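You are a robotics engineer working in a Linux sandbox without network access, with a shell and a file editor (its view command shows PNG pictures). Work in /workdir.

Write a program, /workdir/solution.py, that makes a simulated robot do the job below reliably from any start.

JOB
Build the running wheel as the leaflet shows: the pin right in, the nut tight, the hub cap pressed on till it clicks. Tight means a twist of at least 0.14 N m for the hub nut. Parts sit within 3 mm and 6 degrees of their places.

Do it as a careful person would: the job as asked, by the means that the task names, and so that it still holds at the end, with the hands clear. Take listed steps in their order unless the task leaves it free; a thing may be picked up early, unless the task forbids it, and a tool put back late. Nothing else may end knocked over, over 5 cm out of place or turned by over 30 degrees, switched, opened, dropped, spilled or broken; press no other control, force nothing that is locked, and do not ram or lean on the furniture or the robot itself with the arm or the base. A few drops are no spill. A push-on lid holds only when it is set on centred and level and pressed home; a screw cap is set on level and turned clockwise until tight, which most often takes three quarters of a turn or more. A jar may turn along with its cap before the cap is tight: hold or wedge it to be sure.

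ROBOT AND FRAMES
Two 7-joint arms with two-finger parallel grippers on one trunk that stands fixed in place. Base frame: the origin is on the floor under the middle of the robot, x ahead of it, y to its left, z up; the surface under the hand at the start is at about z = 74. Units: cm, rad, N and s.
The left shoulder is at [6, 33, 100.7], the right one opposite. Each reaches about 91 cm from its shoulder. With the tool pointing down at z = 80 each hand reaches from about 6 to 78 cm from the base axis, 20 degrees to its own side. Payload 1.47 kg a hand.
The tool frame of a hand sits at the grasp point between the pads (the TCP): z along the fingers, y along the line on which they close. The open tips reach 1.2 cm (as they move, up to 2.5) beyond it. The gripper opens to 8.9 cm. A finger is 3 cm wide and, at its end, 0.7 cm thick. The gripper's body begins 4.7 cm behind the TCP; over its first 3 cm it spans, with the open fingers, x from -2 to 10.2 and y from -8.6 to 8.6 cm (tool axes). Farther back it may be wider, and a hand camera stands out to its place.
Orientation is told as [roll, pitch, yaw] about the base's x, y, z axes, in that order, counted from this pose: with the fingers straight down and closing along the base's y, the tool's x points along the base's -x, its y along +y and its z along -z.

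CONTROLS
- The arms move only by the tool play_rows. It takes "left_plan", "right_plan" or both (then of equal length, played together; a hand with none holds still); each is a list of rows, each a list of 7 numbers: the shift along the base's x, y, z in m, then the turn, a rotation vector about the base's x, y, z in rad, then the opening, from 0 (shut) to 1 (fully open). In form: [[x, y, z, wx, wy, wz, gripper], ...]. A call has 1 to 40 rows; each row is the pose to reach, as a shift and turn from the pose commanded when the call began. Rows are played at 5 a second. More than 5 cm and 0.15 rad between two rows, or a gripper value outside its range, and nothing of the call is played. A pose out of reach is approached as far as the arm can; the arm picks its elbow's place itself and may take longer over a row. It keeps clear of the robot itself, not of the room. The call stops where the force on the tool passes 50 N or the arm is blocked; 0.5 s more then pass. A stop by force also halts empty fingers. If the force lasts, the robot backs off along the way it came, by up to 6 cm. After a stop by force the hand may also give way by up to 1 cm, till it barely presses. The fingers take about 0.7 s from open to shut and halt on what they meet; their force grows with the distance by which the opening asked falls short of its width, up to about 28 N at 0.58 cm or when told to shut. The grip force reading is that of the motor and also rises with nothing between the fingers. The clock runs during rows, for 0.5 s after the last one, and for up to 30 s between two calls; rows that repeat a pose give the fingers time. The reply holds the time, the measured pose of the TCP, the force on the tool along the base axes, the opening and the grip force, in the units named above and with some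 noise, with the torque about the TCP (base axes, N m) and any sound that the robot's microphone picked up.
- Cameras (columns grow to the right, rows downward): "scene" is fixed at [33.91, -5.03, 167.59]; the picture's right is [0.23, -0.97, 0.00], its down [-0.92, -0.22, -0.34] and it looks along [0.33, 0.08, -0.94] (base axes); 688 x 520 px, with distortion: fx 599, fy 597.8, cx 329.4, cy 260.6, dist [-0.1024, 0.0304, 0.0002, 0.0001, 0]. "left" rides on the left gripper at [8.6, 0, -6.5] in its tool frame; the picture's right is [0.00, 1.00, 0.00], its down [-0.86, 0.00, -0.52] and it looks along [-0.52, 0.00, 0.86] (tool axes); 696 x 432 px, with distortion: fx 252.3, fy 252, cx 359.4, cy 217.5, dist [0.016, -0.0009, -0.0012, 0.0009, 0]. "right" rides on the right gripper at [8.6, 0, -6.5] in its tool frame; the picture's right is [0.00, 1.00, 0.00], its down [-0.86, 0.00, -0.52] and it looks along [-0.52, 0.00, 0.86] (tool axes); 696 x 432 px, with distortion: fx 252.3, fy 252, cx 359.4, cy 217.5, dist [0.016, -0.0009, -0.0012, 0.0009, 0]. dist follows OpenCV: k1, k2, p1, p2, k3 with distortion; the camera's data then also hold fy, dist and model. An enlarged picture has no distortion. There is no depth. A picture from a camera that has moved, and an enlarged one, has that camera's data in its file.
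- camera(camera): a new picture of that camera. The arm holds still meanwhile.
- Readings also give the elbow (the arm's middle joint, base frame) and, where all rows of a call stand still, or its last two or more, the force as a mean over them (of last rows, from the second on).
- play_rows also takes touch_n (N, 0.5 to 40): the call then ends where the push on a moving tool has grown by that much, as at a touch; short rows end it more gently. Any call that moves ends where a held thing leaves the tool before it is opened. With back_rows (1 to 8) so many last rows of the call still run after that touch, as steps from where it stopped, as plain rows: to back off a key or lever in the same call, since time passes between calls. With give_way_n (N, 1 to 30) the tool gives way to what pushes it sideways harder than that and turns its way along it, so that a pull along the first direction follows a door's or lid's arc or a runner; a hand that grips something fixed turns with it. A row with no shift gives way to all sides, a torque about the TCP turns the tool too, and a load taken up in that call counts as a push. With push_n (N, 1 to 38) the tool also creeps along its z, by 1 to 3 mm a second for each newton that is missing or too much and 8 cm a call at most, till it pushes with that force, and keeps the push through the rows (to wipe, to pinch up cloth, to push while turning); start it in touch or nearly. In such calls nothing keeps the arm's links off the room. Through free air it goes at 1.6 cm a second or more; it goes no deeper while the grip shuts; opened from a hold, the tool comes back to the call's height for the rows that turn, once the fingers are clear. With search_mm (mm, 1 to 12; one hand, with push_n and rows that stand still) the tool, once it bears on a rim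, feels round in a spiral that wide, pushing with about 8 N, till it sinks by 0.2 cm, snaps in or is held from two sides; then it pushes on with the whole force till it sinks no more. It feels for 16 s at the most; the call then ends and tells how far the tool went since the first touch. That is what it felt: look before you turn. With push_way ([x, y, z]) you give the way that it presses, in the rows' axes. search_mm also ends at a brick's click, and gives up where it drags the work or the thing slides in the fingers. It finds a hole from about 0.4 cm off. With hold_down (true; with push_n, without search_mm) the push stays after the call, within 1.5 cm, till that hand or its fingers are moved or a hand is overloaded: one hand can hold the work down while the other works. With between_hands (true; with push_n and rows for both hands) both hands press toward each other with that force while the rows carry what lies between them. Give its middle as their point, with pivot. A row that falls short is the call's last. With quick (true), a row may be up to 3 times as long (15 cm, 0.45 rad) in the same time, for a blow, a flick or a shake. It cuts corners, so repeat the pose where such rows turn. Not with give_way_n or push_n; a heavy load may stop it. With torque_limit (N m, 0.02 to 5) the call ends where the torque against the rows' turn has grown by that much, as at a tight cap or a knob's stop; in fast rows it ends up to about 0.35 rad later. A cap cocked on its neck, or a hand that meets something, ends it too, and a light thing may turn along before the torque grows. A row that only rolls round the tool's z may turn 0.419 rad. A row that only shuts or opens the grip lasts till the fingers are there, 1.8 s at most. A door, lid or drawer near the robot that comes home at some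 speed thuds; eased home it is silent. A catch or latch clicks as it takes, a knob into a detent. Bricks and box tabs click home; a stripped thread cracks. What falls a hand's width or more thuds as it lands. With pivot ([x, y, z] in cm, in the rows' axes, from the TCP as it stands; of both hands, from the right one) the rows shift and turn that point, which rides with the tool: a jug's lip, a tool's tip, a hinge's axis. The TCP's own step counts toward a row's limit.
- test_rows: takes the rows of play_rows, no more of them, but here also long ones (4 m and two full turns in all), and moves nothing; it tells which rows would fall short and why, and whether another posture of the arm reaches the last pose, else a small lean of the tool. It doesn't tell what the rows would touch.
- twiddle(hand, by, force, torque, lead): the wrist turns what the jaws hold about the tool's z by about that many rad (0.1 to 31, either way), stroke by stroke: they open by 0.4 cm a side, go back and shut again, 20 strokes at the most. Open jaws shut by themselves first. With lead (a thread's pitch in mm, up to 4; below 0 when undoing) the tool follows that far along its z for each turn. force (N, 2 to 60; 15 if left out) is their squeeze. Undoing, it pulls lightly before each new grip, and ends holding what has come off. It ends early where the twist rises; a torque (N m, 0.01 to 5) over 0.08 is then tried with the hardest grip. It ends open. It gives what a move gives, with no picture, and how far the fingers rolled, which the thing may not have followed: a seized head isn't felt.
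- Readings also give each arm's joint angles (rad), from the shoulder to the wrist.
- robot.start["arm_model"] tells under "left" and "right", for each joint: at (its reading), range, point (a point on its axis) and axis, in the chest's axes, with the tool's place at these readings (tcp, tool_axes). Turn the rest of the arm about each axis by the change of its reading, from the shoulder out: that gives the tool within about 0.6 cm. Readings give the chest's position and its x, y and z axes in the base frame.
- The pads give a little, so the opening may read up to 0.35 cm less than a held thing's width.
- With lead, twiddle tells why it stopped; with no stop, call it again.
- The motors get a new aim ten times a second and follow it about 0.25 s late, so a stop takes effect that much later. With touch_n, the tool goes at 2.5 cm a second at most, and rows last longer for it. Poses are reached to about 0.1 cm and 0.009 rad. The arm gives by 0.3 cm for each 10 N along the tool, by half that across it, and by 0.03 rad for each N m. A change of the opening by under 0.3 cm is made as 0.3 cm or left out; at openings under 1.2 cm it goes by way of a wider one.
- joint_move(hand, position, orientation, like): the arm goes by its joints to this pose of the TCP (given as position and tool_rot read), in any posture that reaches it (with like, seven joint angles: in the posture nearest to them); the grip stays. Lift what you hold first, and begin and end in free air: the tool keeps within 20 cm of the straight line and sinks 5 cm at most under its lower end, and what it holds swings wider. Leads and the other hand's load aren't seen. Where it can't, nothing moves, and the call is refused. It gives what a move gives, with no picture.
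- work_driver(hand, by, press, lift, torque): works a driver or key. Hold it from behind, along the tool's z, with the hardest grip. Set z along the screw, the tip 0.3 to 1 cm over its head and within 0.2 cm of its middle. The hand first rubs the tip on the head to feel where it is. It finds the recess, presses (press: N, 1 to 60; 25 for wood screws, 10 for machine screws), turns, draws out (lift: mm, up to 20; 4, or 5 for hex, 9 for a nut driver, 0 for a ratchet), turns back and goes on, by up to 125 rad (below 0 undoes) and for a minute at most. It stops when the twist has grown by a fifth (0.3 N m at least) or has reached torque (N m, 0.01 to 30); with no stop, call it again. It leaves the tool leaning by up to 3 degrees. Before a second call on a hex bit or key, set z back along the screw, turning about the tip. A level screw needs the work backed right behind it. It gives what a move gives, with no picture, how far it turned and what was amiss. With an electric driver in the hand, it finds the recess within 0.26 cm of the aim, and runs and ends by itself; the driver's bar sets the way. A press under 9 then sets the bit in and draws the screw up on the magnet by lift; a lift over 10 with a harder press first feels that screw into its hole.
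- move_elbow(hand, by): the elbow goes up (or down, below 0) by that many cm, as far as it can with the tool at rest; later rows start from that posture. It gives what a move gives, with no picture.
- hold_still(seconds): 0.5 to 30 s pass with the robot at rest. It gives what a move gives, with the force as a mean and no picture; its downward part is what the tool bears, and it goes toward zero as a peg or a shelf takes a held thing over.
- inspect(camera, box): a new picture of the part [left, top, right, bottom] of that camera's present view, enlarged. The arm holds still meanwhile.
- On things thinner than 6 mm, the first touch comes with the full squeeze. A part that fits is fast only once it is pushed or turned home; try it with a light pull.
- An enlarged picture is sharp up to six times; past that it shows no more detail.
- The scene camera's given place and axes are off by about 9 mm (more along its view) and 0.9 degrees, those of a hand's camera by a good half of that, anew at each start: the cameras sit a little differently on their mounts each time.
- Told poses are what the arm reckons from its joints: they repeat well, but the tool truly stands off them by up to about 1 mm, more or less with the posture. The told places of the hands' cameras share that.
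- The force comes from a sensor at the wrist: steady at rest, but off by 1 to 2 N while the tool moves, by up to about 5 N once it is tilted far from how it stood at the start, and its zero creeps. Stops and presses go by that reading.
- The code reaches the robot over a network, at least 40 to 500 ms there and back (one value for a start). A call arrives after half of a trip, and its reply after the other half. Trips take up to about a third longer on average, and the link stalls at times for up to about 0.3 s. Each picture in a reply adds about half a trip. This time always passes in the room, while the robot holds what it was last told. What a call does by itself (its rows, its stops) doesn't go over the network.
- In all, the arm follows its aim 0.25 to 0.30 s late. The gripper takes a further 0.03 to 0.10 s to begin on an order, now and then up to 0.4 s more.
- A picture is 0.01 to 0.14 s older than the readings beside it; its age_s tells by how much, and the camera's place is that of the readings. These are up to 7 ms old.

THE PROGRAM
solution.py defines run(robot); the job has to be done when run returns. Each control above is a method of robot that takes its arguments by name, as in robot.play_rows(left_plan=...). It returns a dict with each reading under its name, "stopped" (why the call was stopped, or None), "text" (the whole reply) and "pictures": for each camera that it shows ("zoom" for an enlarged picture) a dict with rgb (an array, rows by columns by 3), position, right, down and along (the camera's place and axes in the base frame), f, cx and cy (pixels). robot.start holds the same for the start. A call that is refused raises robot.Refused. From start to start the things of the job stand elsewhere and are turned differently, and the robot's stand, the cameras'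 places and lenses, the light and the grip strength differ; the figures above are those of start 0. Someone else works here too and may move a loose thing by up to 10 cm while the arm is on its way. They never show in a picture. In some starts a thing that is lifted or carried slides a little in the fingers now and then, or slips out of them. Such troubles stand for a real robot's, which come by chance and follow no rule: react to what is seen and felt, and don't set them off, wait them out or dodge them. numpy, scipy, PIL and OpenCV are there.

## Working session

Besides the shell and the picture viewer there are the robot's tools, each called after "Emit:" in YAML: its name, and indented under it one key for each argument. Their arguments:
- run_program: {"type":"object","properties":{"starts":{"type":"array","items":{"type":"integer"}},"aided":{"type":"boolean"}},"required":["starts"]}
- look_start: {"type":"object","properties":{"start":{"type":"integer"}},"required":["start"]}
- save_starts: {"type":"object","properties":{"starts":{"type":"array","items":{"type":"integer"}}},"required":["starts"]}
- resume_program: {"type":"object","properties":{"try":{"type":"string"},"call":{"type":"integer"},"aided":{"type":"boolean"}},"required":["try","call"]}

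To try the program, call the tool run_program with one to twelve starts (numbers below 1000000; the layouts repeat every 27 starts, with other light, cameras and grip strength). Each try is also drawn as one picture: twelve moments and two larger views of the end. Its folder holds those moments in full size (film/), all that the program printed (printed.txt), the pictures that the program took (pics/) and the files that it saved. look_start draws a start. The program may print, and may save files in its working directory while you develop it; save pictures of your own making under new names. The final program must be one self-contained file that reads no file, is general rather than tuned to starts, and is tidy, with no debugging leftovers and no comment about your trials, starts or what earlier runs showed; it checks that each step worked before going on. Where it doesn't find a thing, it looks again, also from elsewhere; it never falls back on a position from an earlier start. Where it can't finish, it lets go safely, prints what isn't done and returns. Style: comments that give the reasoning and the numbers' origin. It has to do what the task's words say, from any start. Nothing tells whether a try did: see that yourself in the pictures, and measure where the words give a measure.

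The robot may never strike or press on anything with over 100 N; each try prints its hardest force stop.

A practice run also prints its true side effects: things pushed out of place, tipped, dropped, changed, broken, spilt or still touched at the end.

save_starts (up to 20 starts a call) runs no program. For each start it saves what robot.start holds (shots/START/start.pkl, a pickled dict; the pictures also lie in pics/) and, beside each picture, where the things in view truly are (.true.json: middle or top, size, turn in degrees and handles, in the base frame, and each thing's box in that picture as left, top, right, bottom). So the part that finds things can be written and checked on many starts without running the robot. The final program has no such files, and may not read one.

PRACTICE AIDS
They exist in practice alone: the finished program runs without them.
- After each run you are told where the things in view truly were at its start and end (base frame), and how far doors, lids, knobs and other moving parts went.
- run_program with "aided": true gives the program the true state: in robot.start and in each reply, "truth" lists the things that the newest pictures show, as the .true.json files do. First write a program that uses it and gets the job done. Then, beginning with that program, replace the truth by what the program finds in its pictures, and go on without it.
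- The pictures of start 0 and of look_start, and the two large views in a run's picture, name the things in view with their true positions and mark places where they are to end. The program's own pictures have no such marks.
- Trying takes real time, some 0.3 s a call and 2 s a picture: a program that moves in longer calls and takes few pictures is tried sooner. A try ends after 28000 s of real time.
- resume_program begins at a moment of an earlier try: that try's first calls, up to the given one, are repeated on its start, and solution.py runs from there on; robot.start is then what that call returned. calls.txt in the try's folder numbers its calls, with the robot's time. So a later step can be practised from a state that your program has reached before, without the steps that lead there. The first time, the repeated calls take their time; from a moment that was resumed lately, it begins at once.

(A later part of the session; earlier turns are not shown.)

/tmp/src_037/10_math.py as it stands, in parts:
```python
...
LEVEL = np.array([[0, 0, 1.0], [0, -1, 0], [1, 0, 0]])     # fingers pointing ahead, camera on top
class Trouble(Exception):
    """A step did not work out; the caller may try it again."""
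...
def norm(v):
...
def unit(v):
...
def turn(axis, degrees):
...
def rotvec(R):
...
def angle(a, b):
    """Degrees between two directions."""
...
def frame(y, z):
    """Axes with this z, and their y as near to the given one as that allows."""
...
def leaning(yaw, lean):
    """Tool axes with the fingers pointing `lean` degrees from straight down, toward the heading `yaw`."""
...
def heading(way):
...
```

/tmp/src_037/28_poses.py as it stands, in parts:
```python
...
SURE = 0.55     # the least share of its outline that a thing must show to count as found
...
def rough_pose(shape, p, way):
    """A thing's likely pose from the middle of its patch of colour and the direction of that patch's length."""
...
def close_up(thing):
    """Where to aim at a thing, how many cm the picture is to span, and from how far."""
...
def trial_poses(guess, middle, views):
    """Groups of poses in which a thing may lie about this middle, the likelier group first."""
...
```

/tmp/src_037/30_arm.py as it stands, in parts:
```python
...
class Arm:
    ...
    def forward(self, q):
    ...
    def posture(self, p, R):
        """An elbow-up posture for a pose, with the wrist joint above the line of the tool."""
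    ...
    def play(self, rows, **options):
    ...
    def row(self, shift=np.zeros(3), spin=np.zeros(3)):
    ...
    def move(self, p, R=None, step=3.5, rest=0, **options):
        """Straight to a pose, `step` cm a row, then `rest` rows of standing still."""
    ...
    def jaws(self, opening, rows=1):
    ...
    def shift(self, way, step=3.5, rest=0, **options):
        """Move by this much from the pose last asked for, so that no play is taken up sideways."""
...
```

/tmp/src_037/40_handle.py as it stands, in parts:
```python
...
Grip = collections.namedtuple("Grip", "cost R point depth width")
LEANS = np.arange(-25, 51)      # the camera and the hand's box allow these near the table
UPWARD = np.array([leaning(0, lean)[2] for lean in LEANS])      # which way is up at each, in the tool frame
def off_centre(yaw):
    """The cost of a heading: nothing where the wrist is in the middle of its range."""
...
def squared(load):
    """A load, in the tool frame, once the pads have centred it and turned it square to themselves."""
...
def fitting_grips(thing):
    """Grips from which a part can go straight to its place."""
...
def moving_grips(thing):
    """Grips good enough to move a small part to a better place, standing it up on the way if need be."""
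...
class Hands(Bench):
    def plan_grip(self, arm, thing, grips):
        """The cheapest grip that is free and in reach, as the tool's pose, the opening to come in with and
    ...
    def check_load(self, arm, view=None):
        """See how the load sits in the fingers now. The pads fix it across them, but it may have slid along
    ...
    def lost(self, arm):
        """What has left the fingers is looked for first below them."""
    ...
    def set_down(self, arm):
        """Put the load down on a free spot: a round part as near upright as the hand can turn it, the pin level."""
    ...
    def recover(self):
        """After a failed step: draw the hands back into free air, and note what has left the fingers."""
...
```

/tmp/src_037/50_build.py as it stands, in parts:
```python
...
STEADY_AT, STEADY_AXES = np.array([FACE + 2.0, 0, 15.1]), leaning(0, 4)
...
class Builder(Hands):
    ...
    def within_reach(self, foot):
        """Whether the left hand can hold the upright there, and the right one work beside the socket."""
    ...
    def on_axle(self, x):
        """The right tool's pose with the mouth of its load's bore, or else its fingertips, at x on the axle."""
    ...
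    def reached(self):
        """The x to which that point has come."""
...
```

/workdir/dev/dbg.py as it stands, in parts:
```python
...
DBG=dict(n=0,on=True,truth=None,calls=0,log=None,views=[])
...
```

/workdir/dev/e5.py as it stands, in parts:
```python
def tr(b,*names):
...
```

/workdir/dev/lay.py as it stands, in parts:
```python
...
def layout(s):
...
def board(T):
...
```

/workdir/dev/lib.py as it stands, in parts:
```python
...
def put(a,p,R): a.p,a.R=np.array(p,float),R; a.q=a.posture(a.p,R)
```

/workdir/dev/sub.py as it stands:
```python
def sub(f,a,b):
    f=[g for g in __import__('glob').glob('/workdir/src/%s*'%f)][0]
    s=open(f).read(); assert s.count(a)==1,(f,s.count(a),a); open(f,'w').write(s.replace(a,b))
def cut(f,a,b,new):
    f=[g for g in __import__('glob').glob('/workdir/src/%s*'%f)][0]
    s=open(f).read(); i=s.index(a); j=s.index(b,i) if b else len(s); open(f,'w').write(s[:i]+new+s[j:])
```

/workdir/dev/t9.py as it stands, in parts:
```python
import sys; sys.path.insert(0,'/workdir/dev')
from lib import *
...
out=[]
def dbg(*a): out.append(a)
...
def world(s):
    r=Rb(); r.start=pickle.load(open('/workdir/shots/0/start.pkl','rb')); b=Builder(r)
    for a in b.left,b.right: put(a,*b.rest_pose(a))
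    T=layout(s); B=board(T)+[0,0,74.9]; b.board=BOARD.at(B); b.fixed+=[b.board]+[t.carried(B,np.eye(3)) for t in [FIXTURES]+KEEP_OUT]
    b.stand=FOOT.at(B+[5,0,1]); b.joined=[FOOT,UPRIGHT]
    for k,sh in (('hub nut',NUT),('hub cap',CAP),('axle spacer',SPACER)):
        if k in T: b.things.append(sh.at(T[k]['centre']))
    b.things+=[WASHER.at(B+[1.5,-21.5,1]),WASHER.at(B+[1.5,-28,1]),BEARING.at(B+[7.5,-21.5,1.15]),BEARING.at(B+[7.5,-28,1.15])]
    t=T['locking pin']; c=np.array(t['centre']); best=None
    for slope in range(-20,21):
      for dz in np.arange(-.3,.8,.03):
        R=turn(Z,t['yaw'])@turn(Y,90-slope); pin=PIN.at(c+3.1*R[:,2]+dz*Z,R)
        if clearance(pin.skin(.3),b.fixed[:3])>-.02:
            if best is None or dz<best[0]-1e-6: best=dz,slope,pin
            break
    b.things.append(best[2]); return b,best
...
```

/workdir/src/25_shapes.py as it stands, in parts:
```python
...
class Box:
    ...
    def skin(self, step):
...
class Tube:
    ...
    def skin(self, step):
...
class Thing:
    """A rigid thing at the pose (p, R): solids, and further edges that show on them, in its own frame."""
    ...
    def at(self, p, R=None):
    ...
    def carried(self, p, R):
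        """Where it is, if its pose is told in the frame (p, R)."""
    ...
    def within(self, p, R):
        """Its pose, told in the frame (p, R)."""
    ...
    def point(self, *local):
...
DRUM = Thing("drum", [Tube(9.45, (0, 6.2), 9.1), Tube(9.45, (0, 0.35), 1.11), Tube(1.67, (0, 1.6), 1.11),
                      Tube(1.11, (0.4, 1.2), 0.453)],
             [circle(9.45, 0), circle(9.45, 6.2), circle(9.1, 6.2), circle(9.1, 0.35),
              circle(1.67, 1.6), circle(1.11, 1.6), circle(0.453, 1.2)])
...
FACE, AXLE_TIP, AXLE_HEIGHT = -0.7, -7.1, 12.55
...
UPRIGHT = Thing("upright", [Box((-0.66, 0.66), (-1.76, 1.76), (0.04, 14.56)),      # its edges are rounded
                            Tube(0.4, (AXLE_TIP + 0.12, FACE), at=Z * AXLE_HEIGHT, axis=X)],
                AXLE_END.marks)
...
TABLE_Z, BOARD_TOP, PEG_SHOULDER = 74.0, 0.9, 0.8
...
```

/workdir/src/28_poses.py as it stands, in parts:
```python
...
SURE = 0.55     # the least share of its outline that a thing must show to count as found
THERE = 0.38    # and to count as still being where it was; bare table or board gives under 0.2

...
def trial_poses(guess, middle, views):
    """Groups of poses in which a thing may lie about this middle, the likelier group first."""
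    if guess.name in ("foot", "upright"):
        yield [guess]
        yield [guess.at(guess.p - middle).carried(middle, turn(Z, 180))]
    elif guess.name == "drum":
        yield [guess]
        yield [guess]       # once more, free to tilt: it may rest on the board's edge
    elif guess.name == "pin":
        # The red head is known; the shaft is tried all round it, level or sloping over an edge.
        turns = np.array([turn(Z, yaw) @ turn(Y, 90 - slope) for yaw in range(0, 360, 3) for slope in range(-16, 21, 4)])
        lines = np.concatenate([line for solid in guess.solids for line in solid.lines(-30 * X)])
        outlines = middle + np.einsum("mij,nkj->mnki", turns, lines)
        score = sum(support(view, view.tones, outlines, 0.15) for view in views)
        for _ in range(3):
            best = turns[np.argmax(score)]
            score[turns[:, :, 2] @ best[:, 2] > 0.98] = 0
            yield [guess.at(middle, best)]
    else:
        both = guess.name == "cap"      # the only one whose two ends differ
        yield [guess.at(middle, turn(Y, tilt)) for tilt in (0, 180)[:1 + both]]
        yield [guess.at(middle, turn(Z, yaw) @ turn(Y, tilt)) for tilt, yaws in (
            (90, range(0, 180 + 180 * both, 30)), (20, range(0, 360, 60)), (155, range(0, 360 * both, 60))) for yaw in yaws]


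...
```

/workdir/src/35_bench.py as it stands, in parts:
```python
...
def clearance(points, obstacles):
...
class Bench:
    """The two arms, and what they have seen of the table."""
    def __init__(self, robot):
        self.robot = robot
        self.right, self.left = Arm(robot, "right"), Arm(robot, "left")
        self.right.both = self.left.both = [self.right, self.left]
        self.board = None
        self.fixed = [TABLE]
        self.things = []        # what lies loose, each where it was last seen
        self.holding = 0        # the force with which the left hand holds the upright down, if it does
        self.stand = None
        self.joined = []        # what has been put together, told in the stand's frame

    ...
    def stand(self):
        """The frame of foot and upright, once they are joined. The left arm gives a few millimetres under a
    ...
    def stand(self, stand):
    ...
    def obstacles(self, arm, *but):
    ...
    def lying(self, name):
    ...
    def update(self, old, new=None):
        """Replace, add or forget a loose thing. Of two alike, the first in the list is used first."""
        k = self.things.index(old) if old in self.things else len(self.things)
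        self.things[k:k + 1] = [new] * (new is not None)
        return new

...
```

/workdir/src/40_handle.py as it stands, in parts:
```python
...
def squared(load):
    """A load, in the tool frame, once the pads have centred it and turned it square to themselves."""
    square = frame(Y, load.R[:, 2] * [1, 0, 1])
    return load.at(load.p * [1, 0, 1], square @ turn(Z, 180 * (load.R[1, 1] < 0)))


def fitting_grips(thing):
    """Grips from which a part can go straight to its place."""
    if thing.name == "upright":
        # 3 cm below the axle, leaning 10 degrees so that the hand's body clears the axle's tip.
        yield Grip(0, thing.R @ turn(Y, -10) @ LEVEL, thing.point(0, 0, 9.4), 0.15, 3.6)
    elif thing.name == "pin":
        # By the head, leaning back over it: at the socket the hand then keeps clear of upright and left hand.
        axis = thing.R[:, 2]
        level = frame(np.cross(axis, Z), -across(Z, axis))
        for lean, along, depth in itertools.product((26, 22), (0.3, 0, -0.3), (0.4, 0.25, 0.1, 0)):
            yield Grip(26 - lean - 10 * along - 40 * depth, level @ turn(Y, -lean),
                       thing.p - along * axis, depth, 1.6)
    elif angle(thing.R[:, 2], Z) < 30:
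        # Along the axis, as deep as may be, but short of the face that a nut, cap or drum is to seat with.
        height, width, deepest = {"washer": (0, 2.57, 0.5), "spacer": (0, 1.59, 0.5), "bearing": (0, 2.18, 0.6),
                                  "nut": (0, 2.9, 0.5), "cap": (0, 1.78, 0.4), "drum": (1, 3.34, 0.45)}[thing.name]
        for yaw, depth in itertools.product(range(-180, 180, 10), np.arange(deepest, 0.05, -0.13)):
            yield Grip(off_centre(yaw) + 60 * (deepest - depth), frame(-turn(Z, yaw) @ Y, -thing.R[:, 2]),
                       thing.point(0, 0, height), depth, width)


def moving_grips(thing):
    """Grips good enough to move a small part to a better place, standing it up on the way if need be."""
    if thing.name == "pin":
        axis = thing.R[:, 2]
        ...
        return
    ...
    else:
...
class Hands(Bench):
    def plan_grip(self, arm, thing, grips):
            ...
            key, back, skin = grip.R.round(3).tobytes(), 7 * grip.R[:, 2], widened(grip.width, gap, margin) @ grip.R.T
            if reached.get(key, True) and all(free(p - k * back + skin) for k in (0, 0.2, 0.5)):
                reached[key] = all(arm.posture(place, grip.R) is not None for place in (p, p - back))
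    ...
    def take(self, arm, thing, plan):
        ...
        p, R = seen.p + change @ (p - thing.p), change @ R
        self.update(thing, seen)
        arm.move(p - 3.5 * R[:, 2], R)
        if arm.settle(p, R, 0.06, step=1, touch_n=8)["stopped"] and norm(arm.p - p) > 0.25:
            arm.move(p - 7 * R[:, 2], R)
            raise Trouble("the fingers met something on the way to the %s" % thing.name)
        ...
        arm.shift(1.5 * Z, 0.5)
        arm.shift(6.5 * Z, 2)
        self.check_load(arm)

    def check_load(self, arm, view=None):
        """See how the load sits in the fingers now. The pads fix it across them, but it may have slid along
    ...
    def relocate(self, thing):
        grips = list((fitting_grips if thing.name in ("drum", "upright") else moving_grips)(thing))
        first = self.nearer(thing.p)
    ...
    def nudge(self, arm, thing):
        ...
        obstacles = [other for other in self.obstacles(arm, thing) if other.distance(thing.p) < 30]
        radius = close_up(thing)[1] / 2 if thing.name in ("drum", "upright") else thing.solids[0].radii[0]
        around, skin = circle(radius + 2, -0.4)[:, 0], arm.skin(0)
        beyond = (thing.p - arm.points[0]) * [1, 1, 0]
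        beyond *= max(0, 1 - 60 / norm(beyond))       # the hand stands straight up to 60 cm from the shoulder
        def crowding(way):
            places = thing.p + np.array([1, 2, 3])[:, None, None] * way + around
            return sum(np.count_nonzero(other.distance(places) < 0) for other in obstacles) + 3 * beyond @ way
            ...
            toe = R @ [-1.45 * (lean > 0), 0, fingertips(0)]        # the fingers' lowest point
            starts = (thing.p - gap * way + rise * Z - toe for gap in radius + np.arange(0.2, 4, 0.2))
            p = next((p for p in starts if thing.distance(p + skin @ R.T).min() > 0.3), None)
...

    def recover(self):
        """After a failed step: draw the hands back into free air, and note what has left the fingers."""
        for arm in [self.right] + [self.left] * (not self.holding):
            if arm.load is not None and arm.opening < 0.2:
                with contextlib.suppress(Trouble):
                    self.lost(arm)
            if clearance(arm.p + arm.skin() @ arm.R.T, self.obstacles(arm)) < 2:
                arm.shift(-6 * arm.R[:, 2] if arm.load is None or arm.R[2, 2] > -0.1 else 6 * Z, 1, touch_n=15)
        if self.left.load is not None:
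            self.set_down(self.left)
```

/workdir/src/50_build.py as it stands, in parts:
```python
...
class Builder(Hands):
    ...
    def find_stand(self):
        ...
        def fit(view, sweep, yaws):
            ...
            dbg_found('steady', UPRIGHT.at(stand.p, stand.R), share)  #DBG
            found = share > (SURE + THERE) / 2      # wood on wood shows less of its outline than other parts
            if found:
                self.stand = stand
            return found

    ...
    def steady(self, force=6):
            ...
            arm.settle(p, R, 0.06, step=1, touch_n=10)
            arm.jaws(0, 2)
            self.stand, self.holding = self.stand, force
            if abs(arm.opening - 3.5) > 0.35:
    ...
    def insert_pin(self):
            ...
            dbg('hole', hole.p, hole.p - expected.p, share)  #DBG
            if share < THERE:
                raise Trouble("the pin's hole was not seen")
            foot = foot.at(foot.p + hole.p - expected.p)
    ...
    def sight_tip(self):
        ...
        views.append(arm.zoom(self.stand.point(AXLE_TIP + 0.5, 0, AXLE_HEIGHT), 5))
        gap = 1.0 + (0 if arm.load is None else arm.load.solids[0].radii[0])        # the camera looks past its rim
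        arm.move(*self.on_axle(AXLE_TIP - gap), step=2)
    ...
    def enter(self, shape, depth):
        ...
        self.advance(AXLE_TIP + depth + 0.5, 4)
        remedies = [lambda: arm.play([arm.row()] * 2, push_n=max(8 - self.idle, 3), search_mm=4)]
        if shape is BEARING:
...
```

```bash
cd /workdir; cat > /tmp/p2.py <<'E'
import sys; sys.path.insert(0,'/workdir/dev')
from sub import *
sub('28','''(90, range(0, 180 + 180 * both, 30)), (20, range(0, 360, 60)), (155, range(0, 360 * both, 60))) for yaw in yaws]''',
'''(90, range(0, 180 + 180 * both, 30)), (20, range(0, 360, 60)), (155, range(0, 360 * both, 60)),
            (42, range(0, 360 * (guess.name in ("washer", "bearing")), 45))) for yaw in yaws]''')
sub('28','''THERE = 0.38    # and to count as still being where it was; bare table or board gives under 0.2''','''FAIR = 0.47     # the same for a second look, and for wood that is seen against wood
THERE = 0.38    # and to count as being there at all; bare table or board gives under 0.2''')
sub('50','''            found = share > (SURE + THERE) / 2      # wood on wood shows less of its outline than other parts
            if found:
                self.stand = stand
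            return found''','''            if share > FAIR:
                self.stand = stand
            return share > FAIR''')
sub('40','''        if share < THERE:
            raise Trouble("the %s is not where it was"''','''        if share < FAIR:
            raise Trouble("the %s is not where it was"''')
sub('35','''        k = self.things.index(old) if old in self.things else len(self.things)
        self.things[k:k + 1] = [new] * (new is not None)
''','''        place = slice(0, 0) if old not in self.things else slice(self.things.index(old), self.things.index(old) + 1)
        self.things[place] = [new] * (new is not None)
''')
sub('35','''        self.holding = 0 ''','''        self.missed = []        # the tool's poses at grips that have failed
        self.holding = 0 ''')
sub('40','''        for yaw, depth in itertools.product(range(-180, 180, 10), np.arange(deepest, 0.05, -0.13)):
            yield Grip(off_centre(yaw) + 60 * (deepest - depth), frame(-turn(Z, yaw) @ Y, -thing.R[:, 2]),
                       thing.point(0, 0, height), depth, width)
''','''        # Parts that slide on with no force may be held a little askew, which adds to the arm's reach.
        leans = (0, 5, 9) if thing.name in ("washer", "spacer") else (0,)
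        for yaw, lean, depth in itertools.product(range(-180, 180, 10), leans, np.arange(deepest, 0.05, -0.13)):
            yield Grip(off_centre(yaw) + 3 * lean + 60 * (deepest - depth),
                       frame(-turn(Z, yaw) @ Y, -thing.R[:, 2]) @ turn(Y, lean), thing.point(0, 0, height), depth, width)
''')
sub('40','''            if reached.get(key, True) and all(''','''            if sum(norm(p - place) < 1 and norm(rotvec(grip.R @ R.T)) < 0.2 for place, R in self.missed) > 1:
                continue        # what has failed twice is not tried a third time
            if reached.get(key, True) and all(''')
sub('40','''        self.update(thing, seen)
        arm.move(p - 3.5 * R[:, 2], R)
''','''        self.update(thing, seen)
        self.missed.append((p, R))      # till it has proved good
        arm.move(p - 3.5 * R[:, 2], R)
''')
sub('40','''        arm.jaws(0, 2)
        if not -0.45''','''        if thing.name == "washer" and clearance(p + 0.25 * R[:, 2] + arm.skin(width) @ R.T, self.obstacles(arm, seen)) < 0:
            arm.shift(0.45 * R[:, 2], 0.1, touch_n=2.5)     # lying flat, it needs the fingertips right down on the table
        arm.jaws(0, 2)
        if not -0.45''')
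sub('40','''        arm.shift(6.5 * Z, 2)
        self.check_load(arm)
''','''        arm.shift(6.5 * Z, 2)
        self.check_load(arm)
        self.missed.pop()
''')
sub('50','''push_n=max(8 - self.idle, 3), search_mm=4)]''','''push_n=max(8 - self.idle, 3), search_mm=4,
                                     push_way=self.stand.R[:, 0].tolist())]''')
sub('50','gap = 1.0 + (0 if arm.load is None else arm.load.solids[0].radii[0])','gap = 1.0 + (0 if arm.load is None else 1.15 * arm.load.solids[0].radii[0])')
E
python3 /tmp/p2.py; cat > /tmp/r2.py <<'E'
import sys,re,glob; sys.path.insert(0,'/workdir/dev')
from t9 import *
seen=set()
for s in range(27):
    b,_=world(s); T=layout(s); B=b.board.p; b.right.elbow_limit=B[1]-48.7; a=b.right
    slides=(d*turn(Z,yaw)@X for d in range(9) for yaw in (180,160,200,140,220)); sl=next(w for w in slides if b.within_reach(b.stand.at(b.stand.p+w))); b.stand=b.stand.at(b.stand.p+sl+.7*unit(sl))
    put(b.left,b.stand.point(*STEADY_AT),STEADY_AXES); b.left.opening=3.5
    key=tuple(B.round()); ths=b.lying('washer')*(key not in seen)+[t for t in b.lying('spacer') if T['axle spacer']['tilt']<10]; seen.add(key); o=[]
    for th in ths:
        a.load=None; pl=b.plan_grip(a,th,fitting_grips(th))
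        if not pl: o.append(th.name+' none'); continue
        p,R,op,w=pl; a.load=squared(th.within(p,R)); lean=angle(R[:,2],-Z)
        ok=[]
        for x,dz in (AXLE_TIP-7,-3),(AXLE_TIP-2,0),(-2,0):
            q,RR=b.on_axle(x); q=q+dz*Z; ok.append('%d/%.1f'%(a.posture(q,RR) is not None,clearance(q+a.skin(w)@RR.T,b.fixed)))
        if lean>1 or th.name=='washer': o.append('%s lean %.0f d %.2f %s'%(th.name,lean,out[-1][-3],ok if lean>1 else ''))
    a.load=None; pin=b.lying('pin')[0]; f=b.plan_grip(a,pin,fitting_grips(pin)); m=f or b.plan_grip(a,pin,list(moving_grips(pin)))
    print(s,key[:2],o,'pin','fit %.2f %.1f'%(out[-1][-3],out[-1][-1]) if f else 'move' if m else 'NUDGE',flush=True)
E
python3 /tmp/r2.py | sed 's/np.float64//g' | cut -c1-220
```

```text
0 ((63.0), (9.0)) ['washer lean 0 d 0.50 ', 'washer lean 0 d 0.50 ', 'spacer none'] pin NUDGE
1 ((63.0), (9.0)) ['spacer none'] pin fit 0.40 1.4
2 ((63.0), (9.0)) ["spacer lean 5 d 0.37 ['1/4.0', '1/6.2', '1/6.2']"] pin move
3 ((63.0), (14.0)) ['washer lean 0 d 0.50 ', 'washer lean 0 d 0.50 ', 'spacer none'] pin fit 0.40 1.4
4 ((63.0), (4.0)) ['washer lean 0 d 0.50 ', 'washer lean 0 d 0.50 ', 'spacer none'] pin fit 0.40 1.4
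5 ((63.0), (9.0)) [] pin move
6 ((68.0), (14.0)) ['washer lean 0 d 0.50 ', 'washer lean 0 d 0.50 '] pin move
7 ((68.0), (4.0)) ['washer lean 0 d 0.50 ', 'washer lean 0 d 0.50 ', 'spacer none'] pin fit 0.25 1.4
8 ((63.0), (9.0)) ["spacer lean 9 d 0.24 ['1/2.0', '1/5.0', '1/5.0']"] pin fit 0.00 1.4
9 ((68.0), (9.0)) ['washer lean 0 d 0.50 ', 'washer lean 0 d 0.50 ', 'spacer none'] pin fit 0.10 1.4
10 ((63.0), (9.0)) ['spacer none'] pin fit 0.00 0.7
11 ((68.0), (14.0)) [] pin fit 0.25 1.4
12 ((63.0), (14.0)) ['spacer none'] pin fit 0.00 0.7
13 ((63.0), (9.0)) ['spacer none'] pin move
14 ((63.0), (9.0)) [] pin move
15 ((63.0), (9.0)) [] pin fit 0.40 1.4
16 ((68.0), (9.0)) ['spacer none'] pin fit 0.25 1.4
17 ((63.0), (9.0)) [] pin fit 0.10 1.4
18 ((63.0), (14.0)) ['spacer none'] pin NUDGE
19 ((63.0), (9.0)) ["spacer lean 5 d 0.37 ['1/4.0', '1/6.2', '1/6.2']"] pin fit 0.10 0.7
20 ((68.0), (4.0)) [] pin move
21 ((68.0), (14.0)) [] pin fit 0.10 0.7
22 ((68.0), (9.0)) ['spacer none'] pin fit 0.10 1.4
23 ((68.0), (14.0)) [] pin move
24 ((63.0), (9.0)) [] pin fit 0.10 0.7
25 ((68.0), (9.0)) ['spacer none'] pin fit 0.10 1.4
26 ((68.0), (9.0)) ['spacer none'] pin fit 0.10 1.4
```

```bash
cd /workdir; sed -i 's/WASHER.at(B+\[1.5/WASHER.at(B+[7.5/g; s/BEARING.at(B+\[7.5/BEARING.at(B+[1.5/g' dev/t9.py; sed -i 's/for s in range(27)/for s in (0,3,4,6,7,9)/' /tmp/r2.py; python3 /tmp/r2.py | sed 's/np.float64//g' | cut -c1-220; grep -c 'self.missed' src/40*
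```

```text
0 ((63.0), (9.0)) ['washer lean 0 d 0.50 ', 'washer lean 0 d 0.50 ', 'spacer none'] pin NUDGE
3 ((63.0), (14.0)) ['washer lean 0 d 0.50 ', 'washer lean 0 d 0.50 ', 'spacer none'] pin fit 0.40 1.4
4 ((63.0), (4.0)) ['washer lean 0 d 0.50 ', 'washer lean 0 d 0.50 ', 'spacer none'] pin fit 0.40 1.4
6 ((68.0), (14.0)) ["washer lean 5 d 0.50 ['1/4.1', '1/6.2', '1/6.2']", "washer lean 5 d 0.50 ['1/4.1', '1/6.2', '1/6.2']"] pin move
7 ((68.0), (4.0)) ['washer lean 0 d 0.50 ', 'washer lean 0 d 0.50 ', 'spacer none'] pin fit 0.25 1.4
9 ((68.0), (9.0)) ["washer lean 5 d 0.50 ['1/4.1', '1/6.2', '1/6.2']", 'washer lean 0 d 0.50 ', 'spacer none'] pin fit 0.10 1.4
3
```

```bash
cd /workdir; cat > /tmp/p3.py <<'E'
import sys; sys.path.insert(0,'/workdir/dev')
from sub import *
cut('28','''    if guess.name in ("foot", "upright"):
        yield [guess]''','''    elif guess.name == "pin":''','''    if guess.name in ("foot", "upright"):
        ends = [guess, guess.at(guess.p - middle).carried(middle, turn(Z, 180))]
        yield from ([end] for end in ends)
        if guess.name == "upright":     # after a fall it may be propped on its axle, on its side or face down
            turns = [(end.point(0, 0, 7.3) + rise * Z, end.R @ turn(Z, roll) @ turn(Y, slope)) for end in ends
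                     for roll, slope, rise in ((101, 0, 0), (-101, 0, 0), (180, 27, 2))]
            yield [guess.at(p - 7.3 * R[:, 2], R) for p, R in turns]
    elif guess.name == "drum":
        yield [guess]
        yield [guess]       # once more, free to tilt: it may rest on the board's edge
        turns = [turn(Z, yaw) @ turn(Y, 90) for yaw in range(0, 360, 20)]       # after a fall it may stand on its tread
        yield [guess.at(middle * [1, 1, 0] + (TABLE_Z + 9.9) * Z - 3.1 * R[:, 2], R) for R in turns]
''')
sub('40','''        yield Grip(0, thing.R @ turn(Y, -10) @ LEVEL, thing.point(0, 0, 9.4), 0.15, 3.6)
''','''        if angle(thing.R[:, 0], -Z) < 50:
            yield Grip(0, thing.R @ turn(Y, -10) @ LEVEL, thing.point(0, 0, 9.4), 0.15, 3.6)
''')
sub('40','''    elif angle(thing.R[:, 2], Z) < 30:''','''    elif angle(thing.R[:, 2], Z) < (100 if thing.name == "drum" else 30):''')
sub('40','''    """Grips good enough to move a small part to a better place, standing it up on the way if need be."""
    if thing.name == "pin":''','''    """Grips good enough to move a part to a better place, standing it up on the way if need be."""
    if thing.name in ("drum", "upright"):
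        yield from fitting_grips(thing)
        if thing.name == "upright" and abs(thing.R[2, 1]) > 0.8:    # on its side: by the axle, to turn that up
            for way, lean, x, depth in itertools.product((1, -1), range(-25, 51, 5), (-3.2, -4), (0.5, 0.35, 0.2)):
                R = leaning(heading(way * thing.R[:, 0]), lean)
                tilt = np.degrees(np.arccos(np.max(UPWARD @ -R.T @ thing.R[:, 0])))
                yield Grip(tilt + 5 / depth, R, thing.point(x, 0, AXLE_HEIGHT), depth, 0.8)
        return
    if thing.name == "pin":''')
sub('40','grips = list((fitting_grips if thing.name in ("drum", "upright") else moving_grips)(thing))','grips = list(moving_grips(thing))')
sub('40','''    square = frame(Y, load.R[:, 2] * [1, 0, 1])
''','''    if abs(load.R[1, 2]) > 0.7:     # the upright, held by its axle
        return load
    square = frame(Y, load.R[:, 2] * [1, 0, 1])
''')
sub('40','''        radius = close_up(thing)[1] / 2 if thing.name in ("drum", "upright") else thing.solids[0].radii[0]
''','''        middle = thing.point(0, 0, {"upright": 12, "drum": 3.1}.get(thing.name, 0))
        radius = 1.8 if thing.name == "upright" else thing.solids[0].radii[0]
''')
sub('40','beyond = (thing.p - arm.points[0])','beyond = (middle - arm.points[0])')
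sub('40','places = thing.p + np.array','places = middle + np.array')
sub('40','starts = (thing.p - gap * way','starts = (middle - gap * way')
cut('40','    def recover(self','','''    def recover(self):
        """After a failed step: note what has left the fingers, and draw the hands back into free air."""
        for arm in [self.right] + [self.left] * (not self.holding):
            if arm.load is not None and arm.opening < 0.2:
                with contextlib.suppress(Trouble):
                    self.lost(arm)
            if arm.load is None and arm.opening < 0.2 or clearance(arm.p + arm.skin() @ arm.R.T, self.obstacles(arm)) < 2:
                arm.shift(-7 * arm.R[:, 2] if arm.load is None or arm.R[2, 2] > -0.3 else 6 * Z, 1, touch_n=15)
            if arm.load is None and arm.opening < 0.2:
                arm.jaws(4)
        if self.left.load is not None:
            self.set_down(self.left)
''')
E
python3 /tmp/p3.py; cat > dev/e9.py <<'E'
DROPS={'2701':[('upright',1,0)],'2702':[('upright',1,.5)],'2709':[('upright',1,1)],'2710':[('drum',2,.55)],'2712':[('drum',2,1)],
'2713':[('washer',1,.6),('bearing',2,1)],'2717':[('spacer',1,.5),('nut',1,1)],'2719':[('bearing',1,.4),('washer',2,1)],'2720':[('cap',1,1)],
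'2721':[('pin',2,1),('cap',1,.5)],'2723':[('washer',1,0),('nut',1,.5)],'2724':[('spacer',1,1),('bearing',2,.7)]}
_go=Bench.go; _take=Hands.take; TAKES=collections.Counter()
def take(s,arm,thing,plan):
    _take(s,arm,thing,plan); TAKES[thing.name]+=1; DBG['fresh']=True
def go(s,arm,p,R):
    if arm.load is not None and DBG.pop('fresh',0):
        for name,n,f in DROPS.get(os.getcwd()[-4:],[]):
            if name==arm.load.name and TAKES[name]==n:
                if f==1: _go(s,arm,p,R)
                elif f:
                    q=arm.q+f*(arm.posture(np.array(p),R)-arm.q); a,b_,_,_=arm.forward(q); _go(s,arm,a+2*Z,b_)
                dbg('FORCED DROP',name,arm.p); g=arm.grip; l=arm.load; arm.grip=arm.opening+1.5; arm.play([arm.row()]*4); arm.grip=0
                arm.play([arm.row()]*2); arm.play([arm.row()]*2); tr(s,name); raise Trouble('forced drop')
    return _go(s,arm,p,R)
Bench.go=go; Hands.take=take
E
cat > /tmp/u.py <<'E'
import sys; sys.path.insert(0,'/workdir/dev')
from t9 import *
b,_=world(1); B=b.board.p; b.joined=[]; b.right.elbow_limit=B[1]-48.7; b.things=[]
g=rough_pose(UPRIGHT,np.array([45,-5,77.]),X)
for grp in trial_poses(g,close_up(g)[0],[]):
    for t in grp:
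        tip=t.point(AXLE_TIP,0,AXLE_HEIGHT); low=Thing('',t.solids[:1],p=t.p,R=t.R).skin()[:,2].min(); t=t.at(t.p+Z*(74.02-t.skin()[:,2].min()))
        out.clear(); pl=b.plan_grip(b.right,t,list(moving_grips(t))); o=''
        if pl:
            l=squared(t.within(pl[0],pl[1])); lean=LEANS[np.argmin(UPWARD@l.R[:,0])]; o='z %s w %.1f d %.2f -> lean %d tilt %.0f'%(pl[1][:,2],pl[3],out[-1][-3],lean,angle(leaning(0,lean)@l.R[:,0],-Z))
        print('bar low %.1f tip %.1f'%(low,tip[2]),'axle',-t.R[:,0],o)
R=turn(Z,170)@turn(Y,90); d=DRUM.at(np.array([50,5,83.47])-3.1*R[:,2],R); print(b.plan_grip(b.right,d,fitting_grips(d)))
E
python3 /tmp/u.py
```

```text
bar low 75.9 tip 83.7 axle [-0. -0.  1.] 
bar low 75.9 tip 83.7 axle [-0. -0.  1.] z [-0.17  0.   -0.98] w 3.6 d 0.15 -> lean 10 tilt 0
bar low 74.7 tip 75.2 axle [-0.   -0.98 -0.19] 
bar low 74.7 tip 75.2 axle [-0.    0.98 -0.19] 
bar low 74.7 tip 74.7 axle [ 0.45 -0.   -0.89] 
bar low 74.7 tip 75.2 axle [ 0.    0.98 -0.19] z [-0.   -0.42 -0.91] w 0.8 d 0.35 -> lean 50 tilt 26
bar low 74.7 tip 75.2 axle [-0.   -0.98 -0.19] z [ 0.    0.42 -0.91] w 0.8 d 0.35 -> lean 50 tilt 26
bar low 74.7 tip 74.7 axle [-0.45  0.   -0.89] 
(array([50.06,  4.99, 83.47]), array([[ 0.  , -0.17,  0.98],
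       [ 0.  , -0.98, -0.17],
       [ 1.  ,  0.  , -0.  ]]), 4.74, 3.34)
```

```bash
cd /workdir && cat build.py && cat dev/e9.py && cat tb.sh && wc -l src/*
```

```text
import sys,glob,re
src=''.join(open(f).read() for f in sorted(glob.glob('/workdir/src/*.py')))
if sys.argv[1]=='final':
    out=''.join(l[2:].replace('  #DBG2','') if l.rstrip().endswith('#DBG2') else l for l in src.splitlines(True) if not l.rstrip().endswith('#DBG'))
else:
    out=src+open('/workdir/dev/dbg.py').read()+''.join(open(a).read() if a.endswith('.py') else a+'\n' for a in sys.argv[1:])
open('/workdir/solution.py','w').write(out)
DROPS={'2701':[('upright',1,0)],'2702':[('upright',1,.5)],'2709':[('upright',1,1)],'2710':[('drum',2,.55)],'2712':[('drum',2,1)],
'2713':[('washer',1,.6),('bearing',2,1)],'2717':[('spacer',1,.5),('nut',1,1)],'2719':[('bearing',1,.4),('washer',2,1)],'2720':[('cap',1,1)],
'2721':[('pin',2,1),('cap',1,.5)],'2723':[('washer',1,0),('nut',1,.5)],'2724':[('spacer',1,1),('bearing',2,.7)]}
_go=Bench.go; _take=Hands.take; TAKES=collections.Counter()
def take(s,arm,thing,plan):
    _take(s,arm,thing,plan); TAKES[thing.name]+=1; DBG['fresh']=True
def go(s,arm,p,R):
    if arm.load is not None and DBG.pop('fresh',0):
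        for name,n,f in DROPS.get(os.getcwd()[-4:],[]):
            if name==arm.load.name and TAKES[name]==n:
                if f==1: _go(s,arm,p,R)
                elif f:
                    q=arm.q+f*(arm.posture(np.array(p),R)-arm.q); a,b_,_,_=arm.forward(q); _go(s,arm,a+2*Z,b_)
                dbg('FORCED DROP',name,arm.p); g=arm.grip; l=arm.load; arm.grip=arm.opening+1.5; arm.play([arm.row()]*4); arm.grip=0
                arm.play([arm.row()]*2); arm.play([arm.row()]*2); tr(s,name); raise Trouble('forced drop')
    return _go(s,arm,p,R)
Bench.go=go; Hands.take=take
#!/bin/bash
# troubles and key figures of a run
for d in runs/$1_start*; do echo "== ${d#*start} $(grep -c 'heard:.*snap' $d/moves.txt) snap, $(grep -c 'thud' $d/moves.txt) thud, $(grep -c 'crack' $d/moves.txt) crack; home: $(grep -E '\] (home|nut home)' $d/log.txt | awk '{printf "%s ", ($2=="nut")?"N"$4:$4}') pin $(grep 'pin pushed' $d/log.txt | awk '{printf "%s ",$4}') cap $(grep -E '\] (cap|press) ' $d/log.txt | awk '{printf "%s ",$3}') rem $(grep -c remedy $d/log.txt)"; grep 'TROUBLE\|nudge\|NUTTEST\|again' $d/log.txt | sed -E 's/ +/ /g; s/TROUBLE //' | cut -c1-${2:-130} | head -${3:-8}; done
   80 src/10_math.py
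  161 src/20_vision.py
  187 src/25_shapes.py
   57 src/27_colour.py
   73 src/28_poses.py
  205 src/30_arm.py
  280 src/35_bench.py
  301 src/40_handle.py
  467 src/50_build.py
   56 src/60_run.py
 1867 total
```

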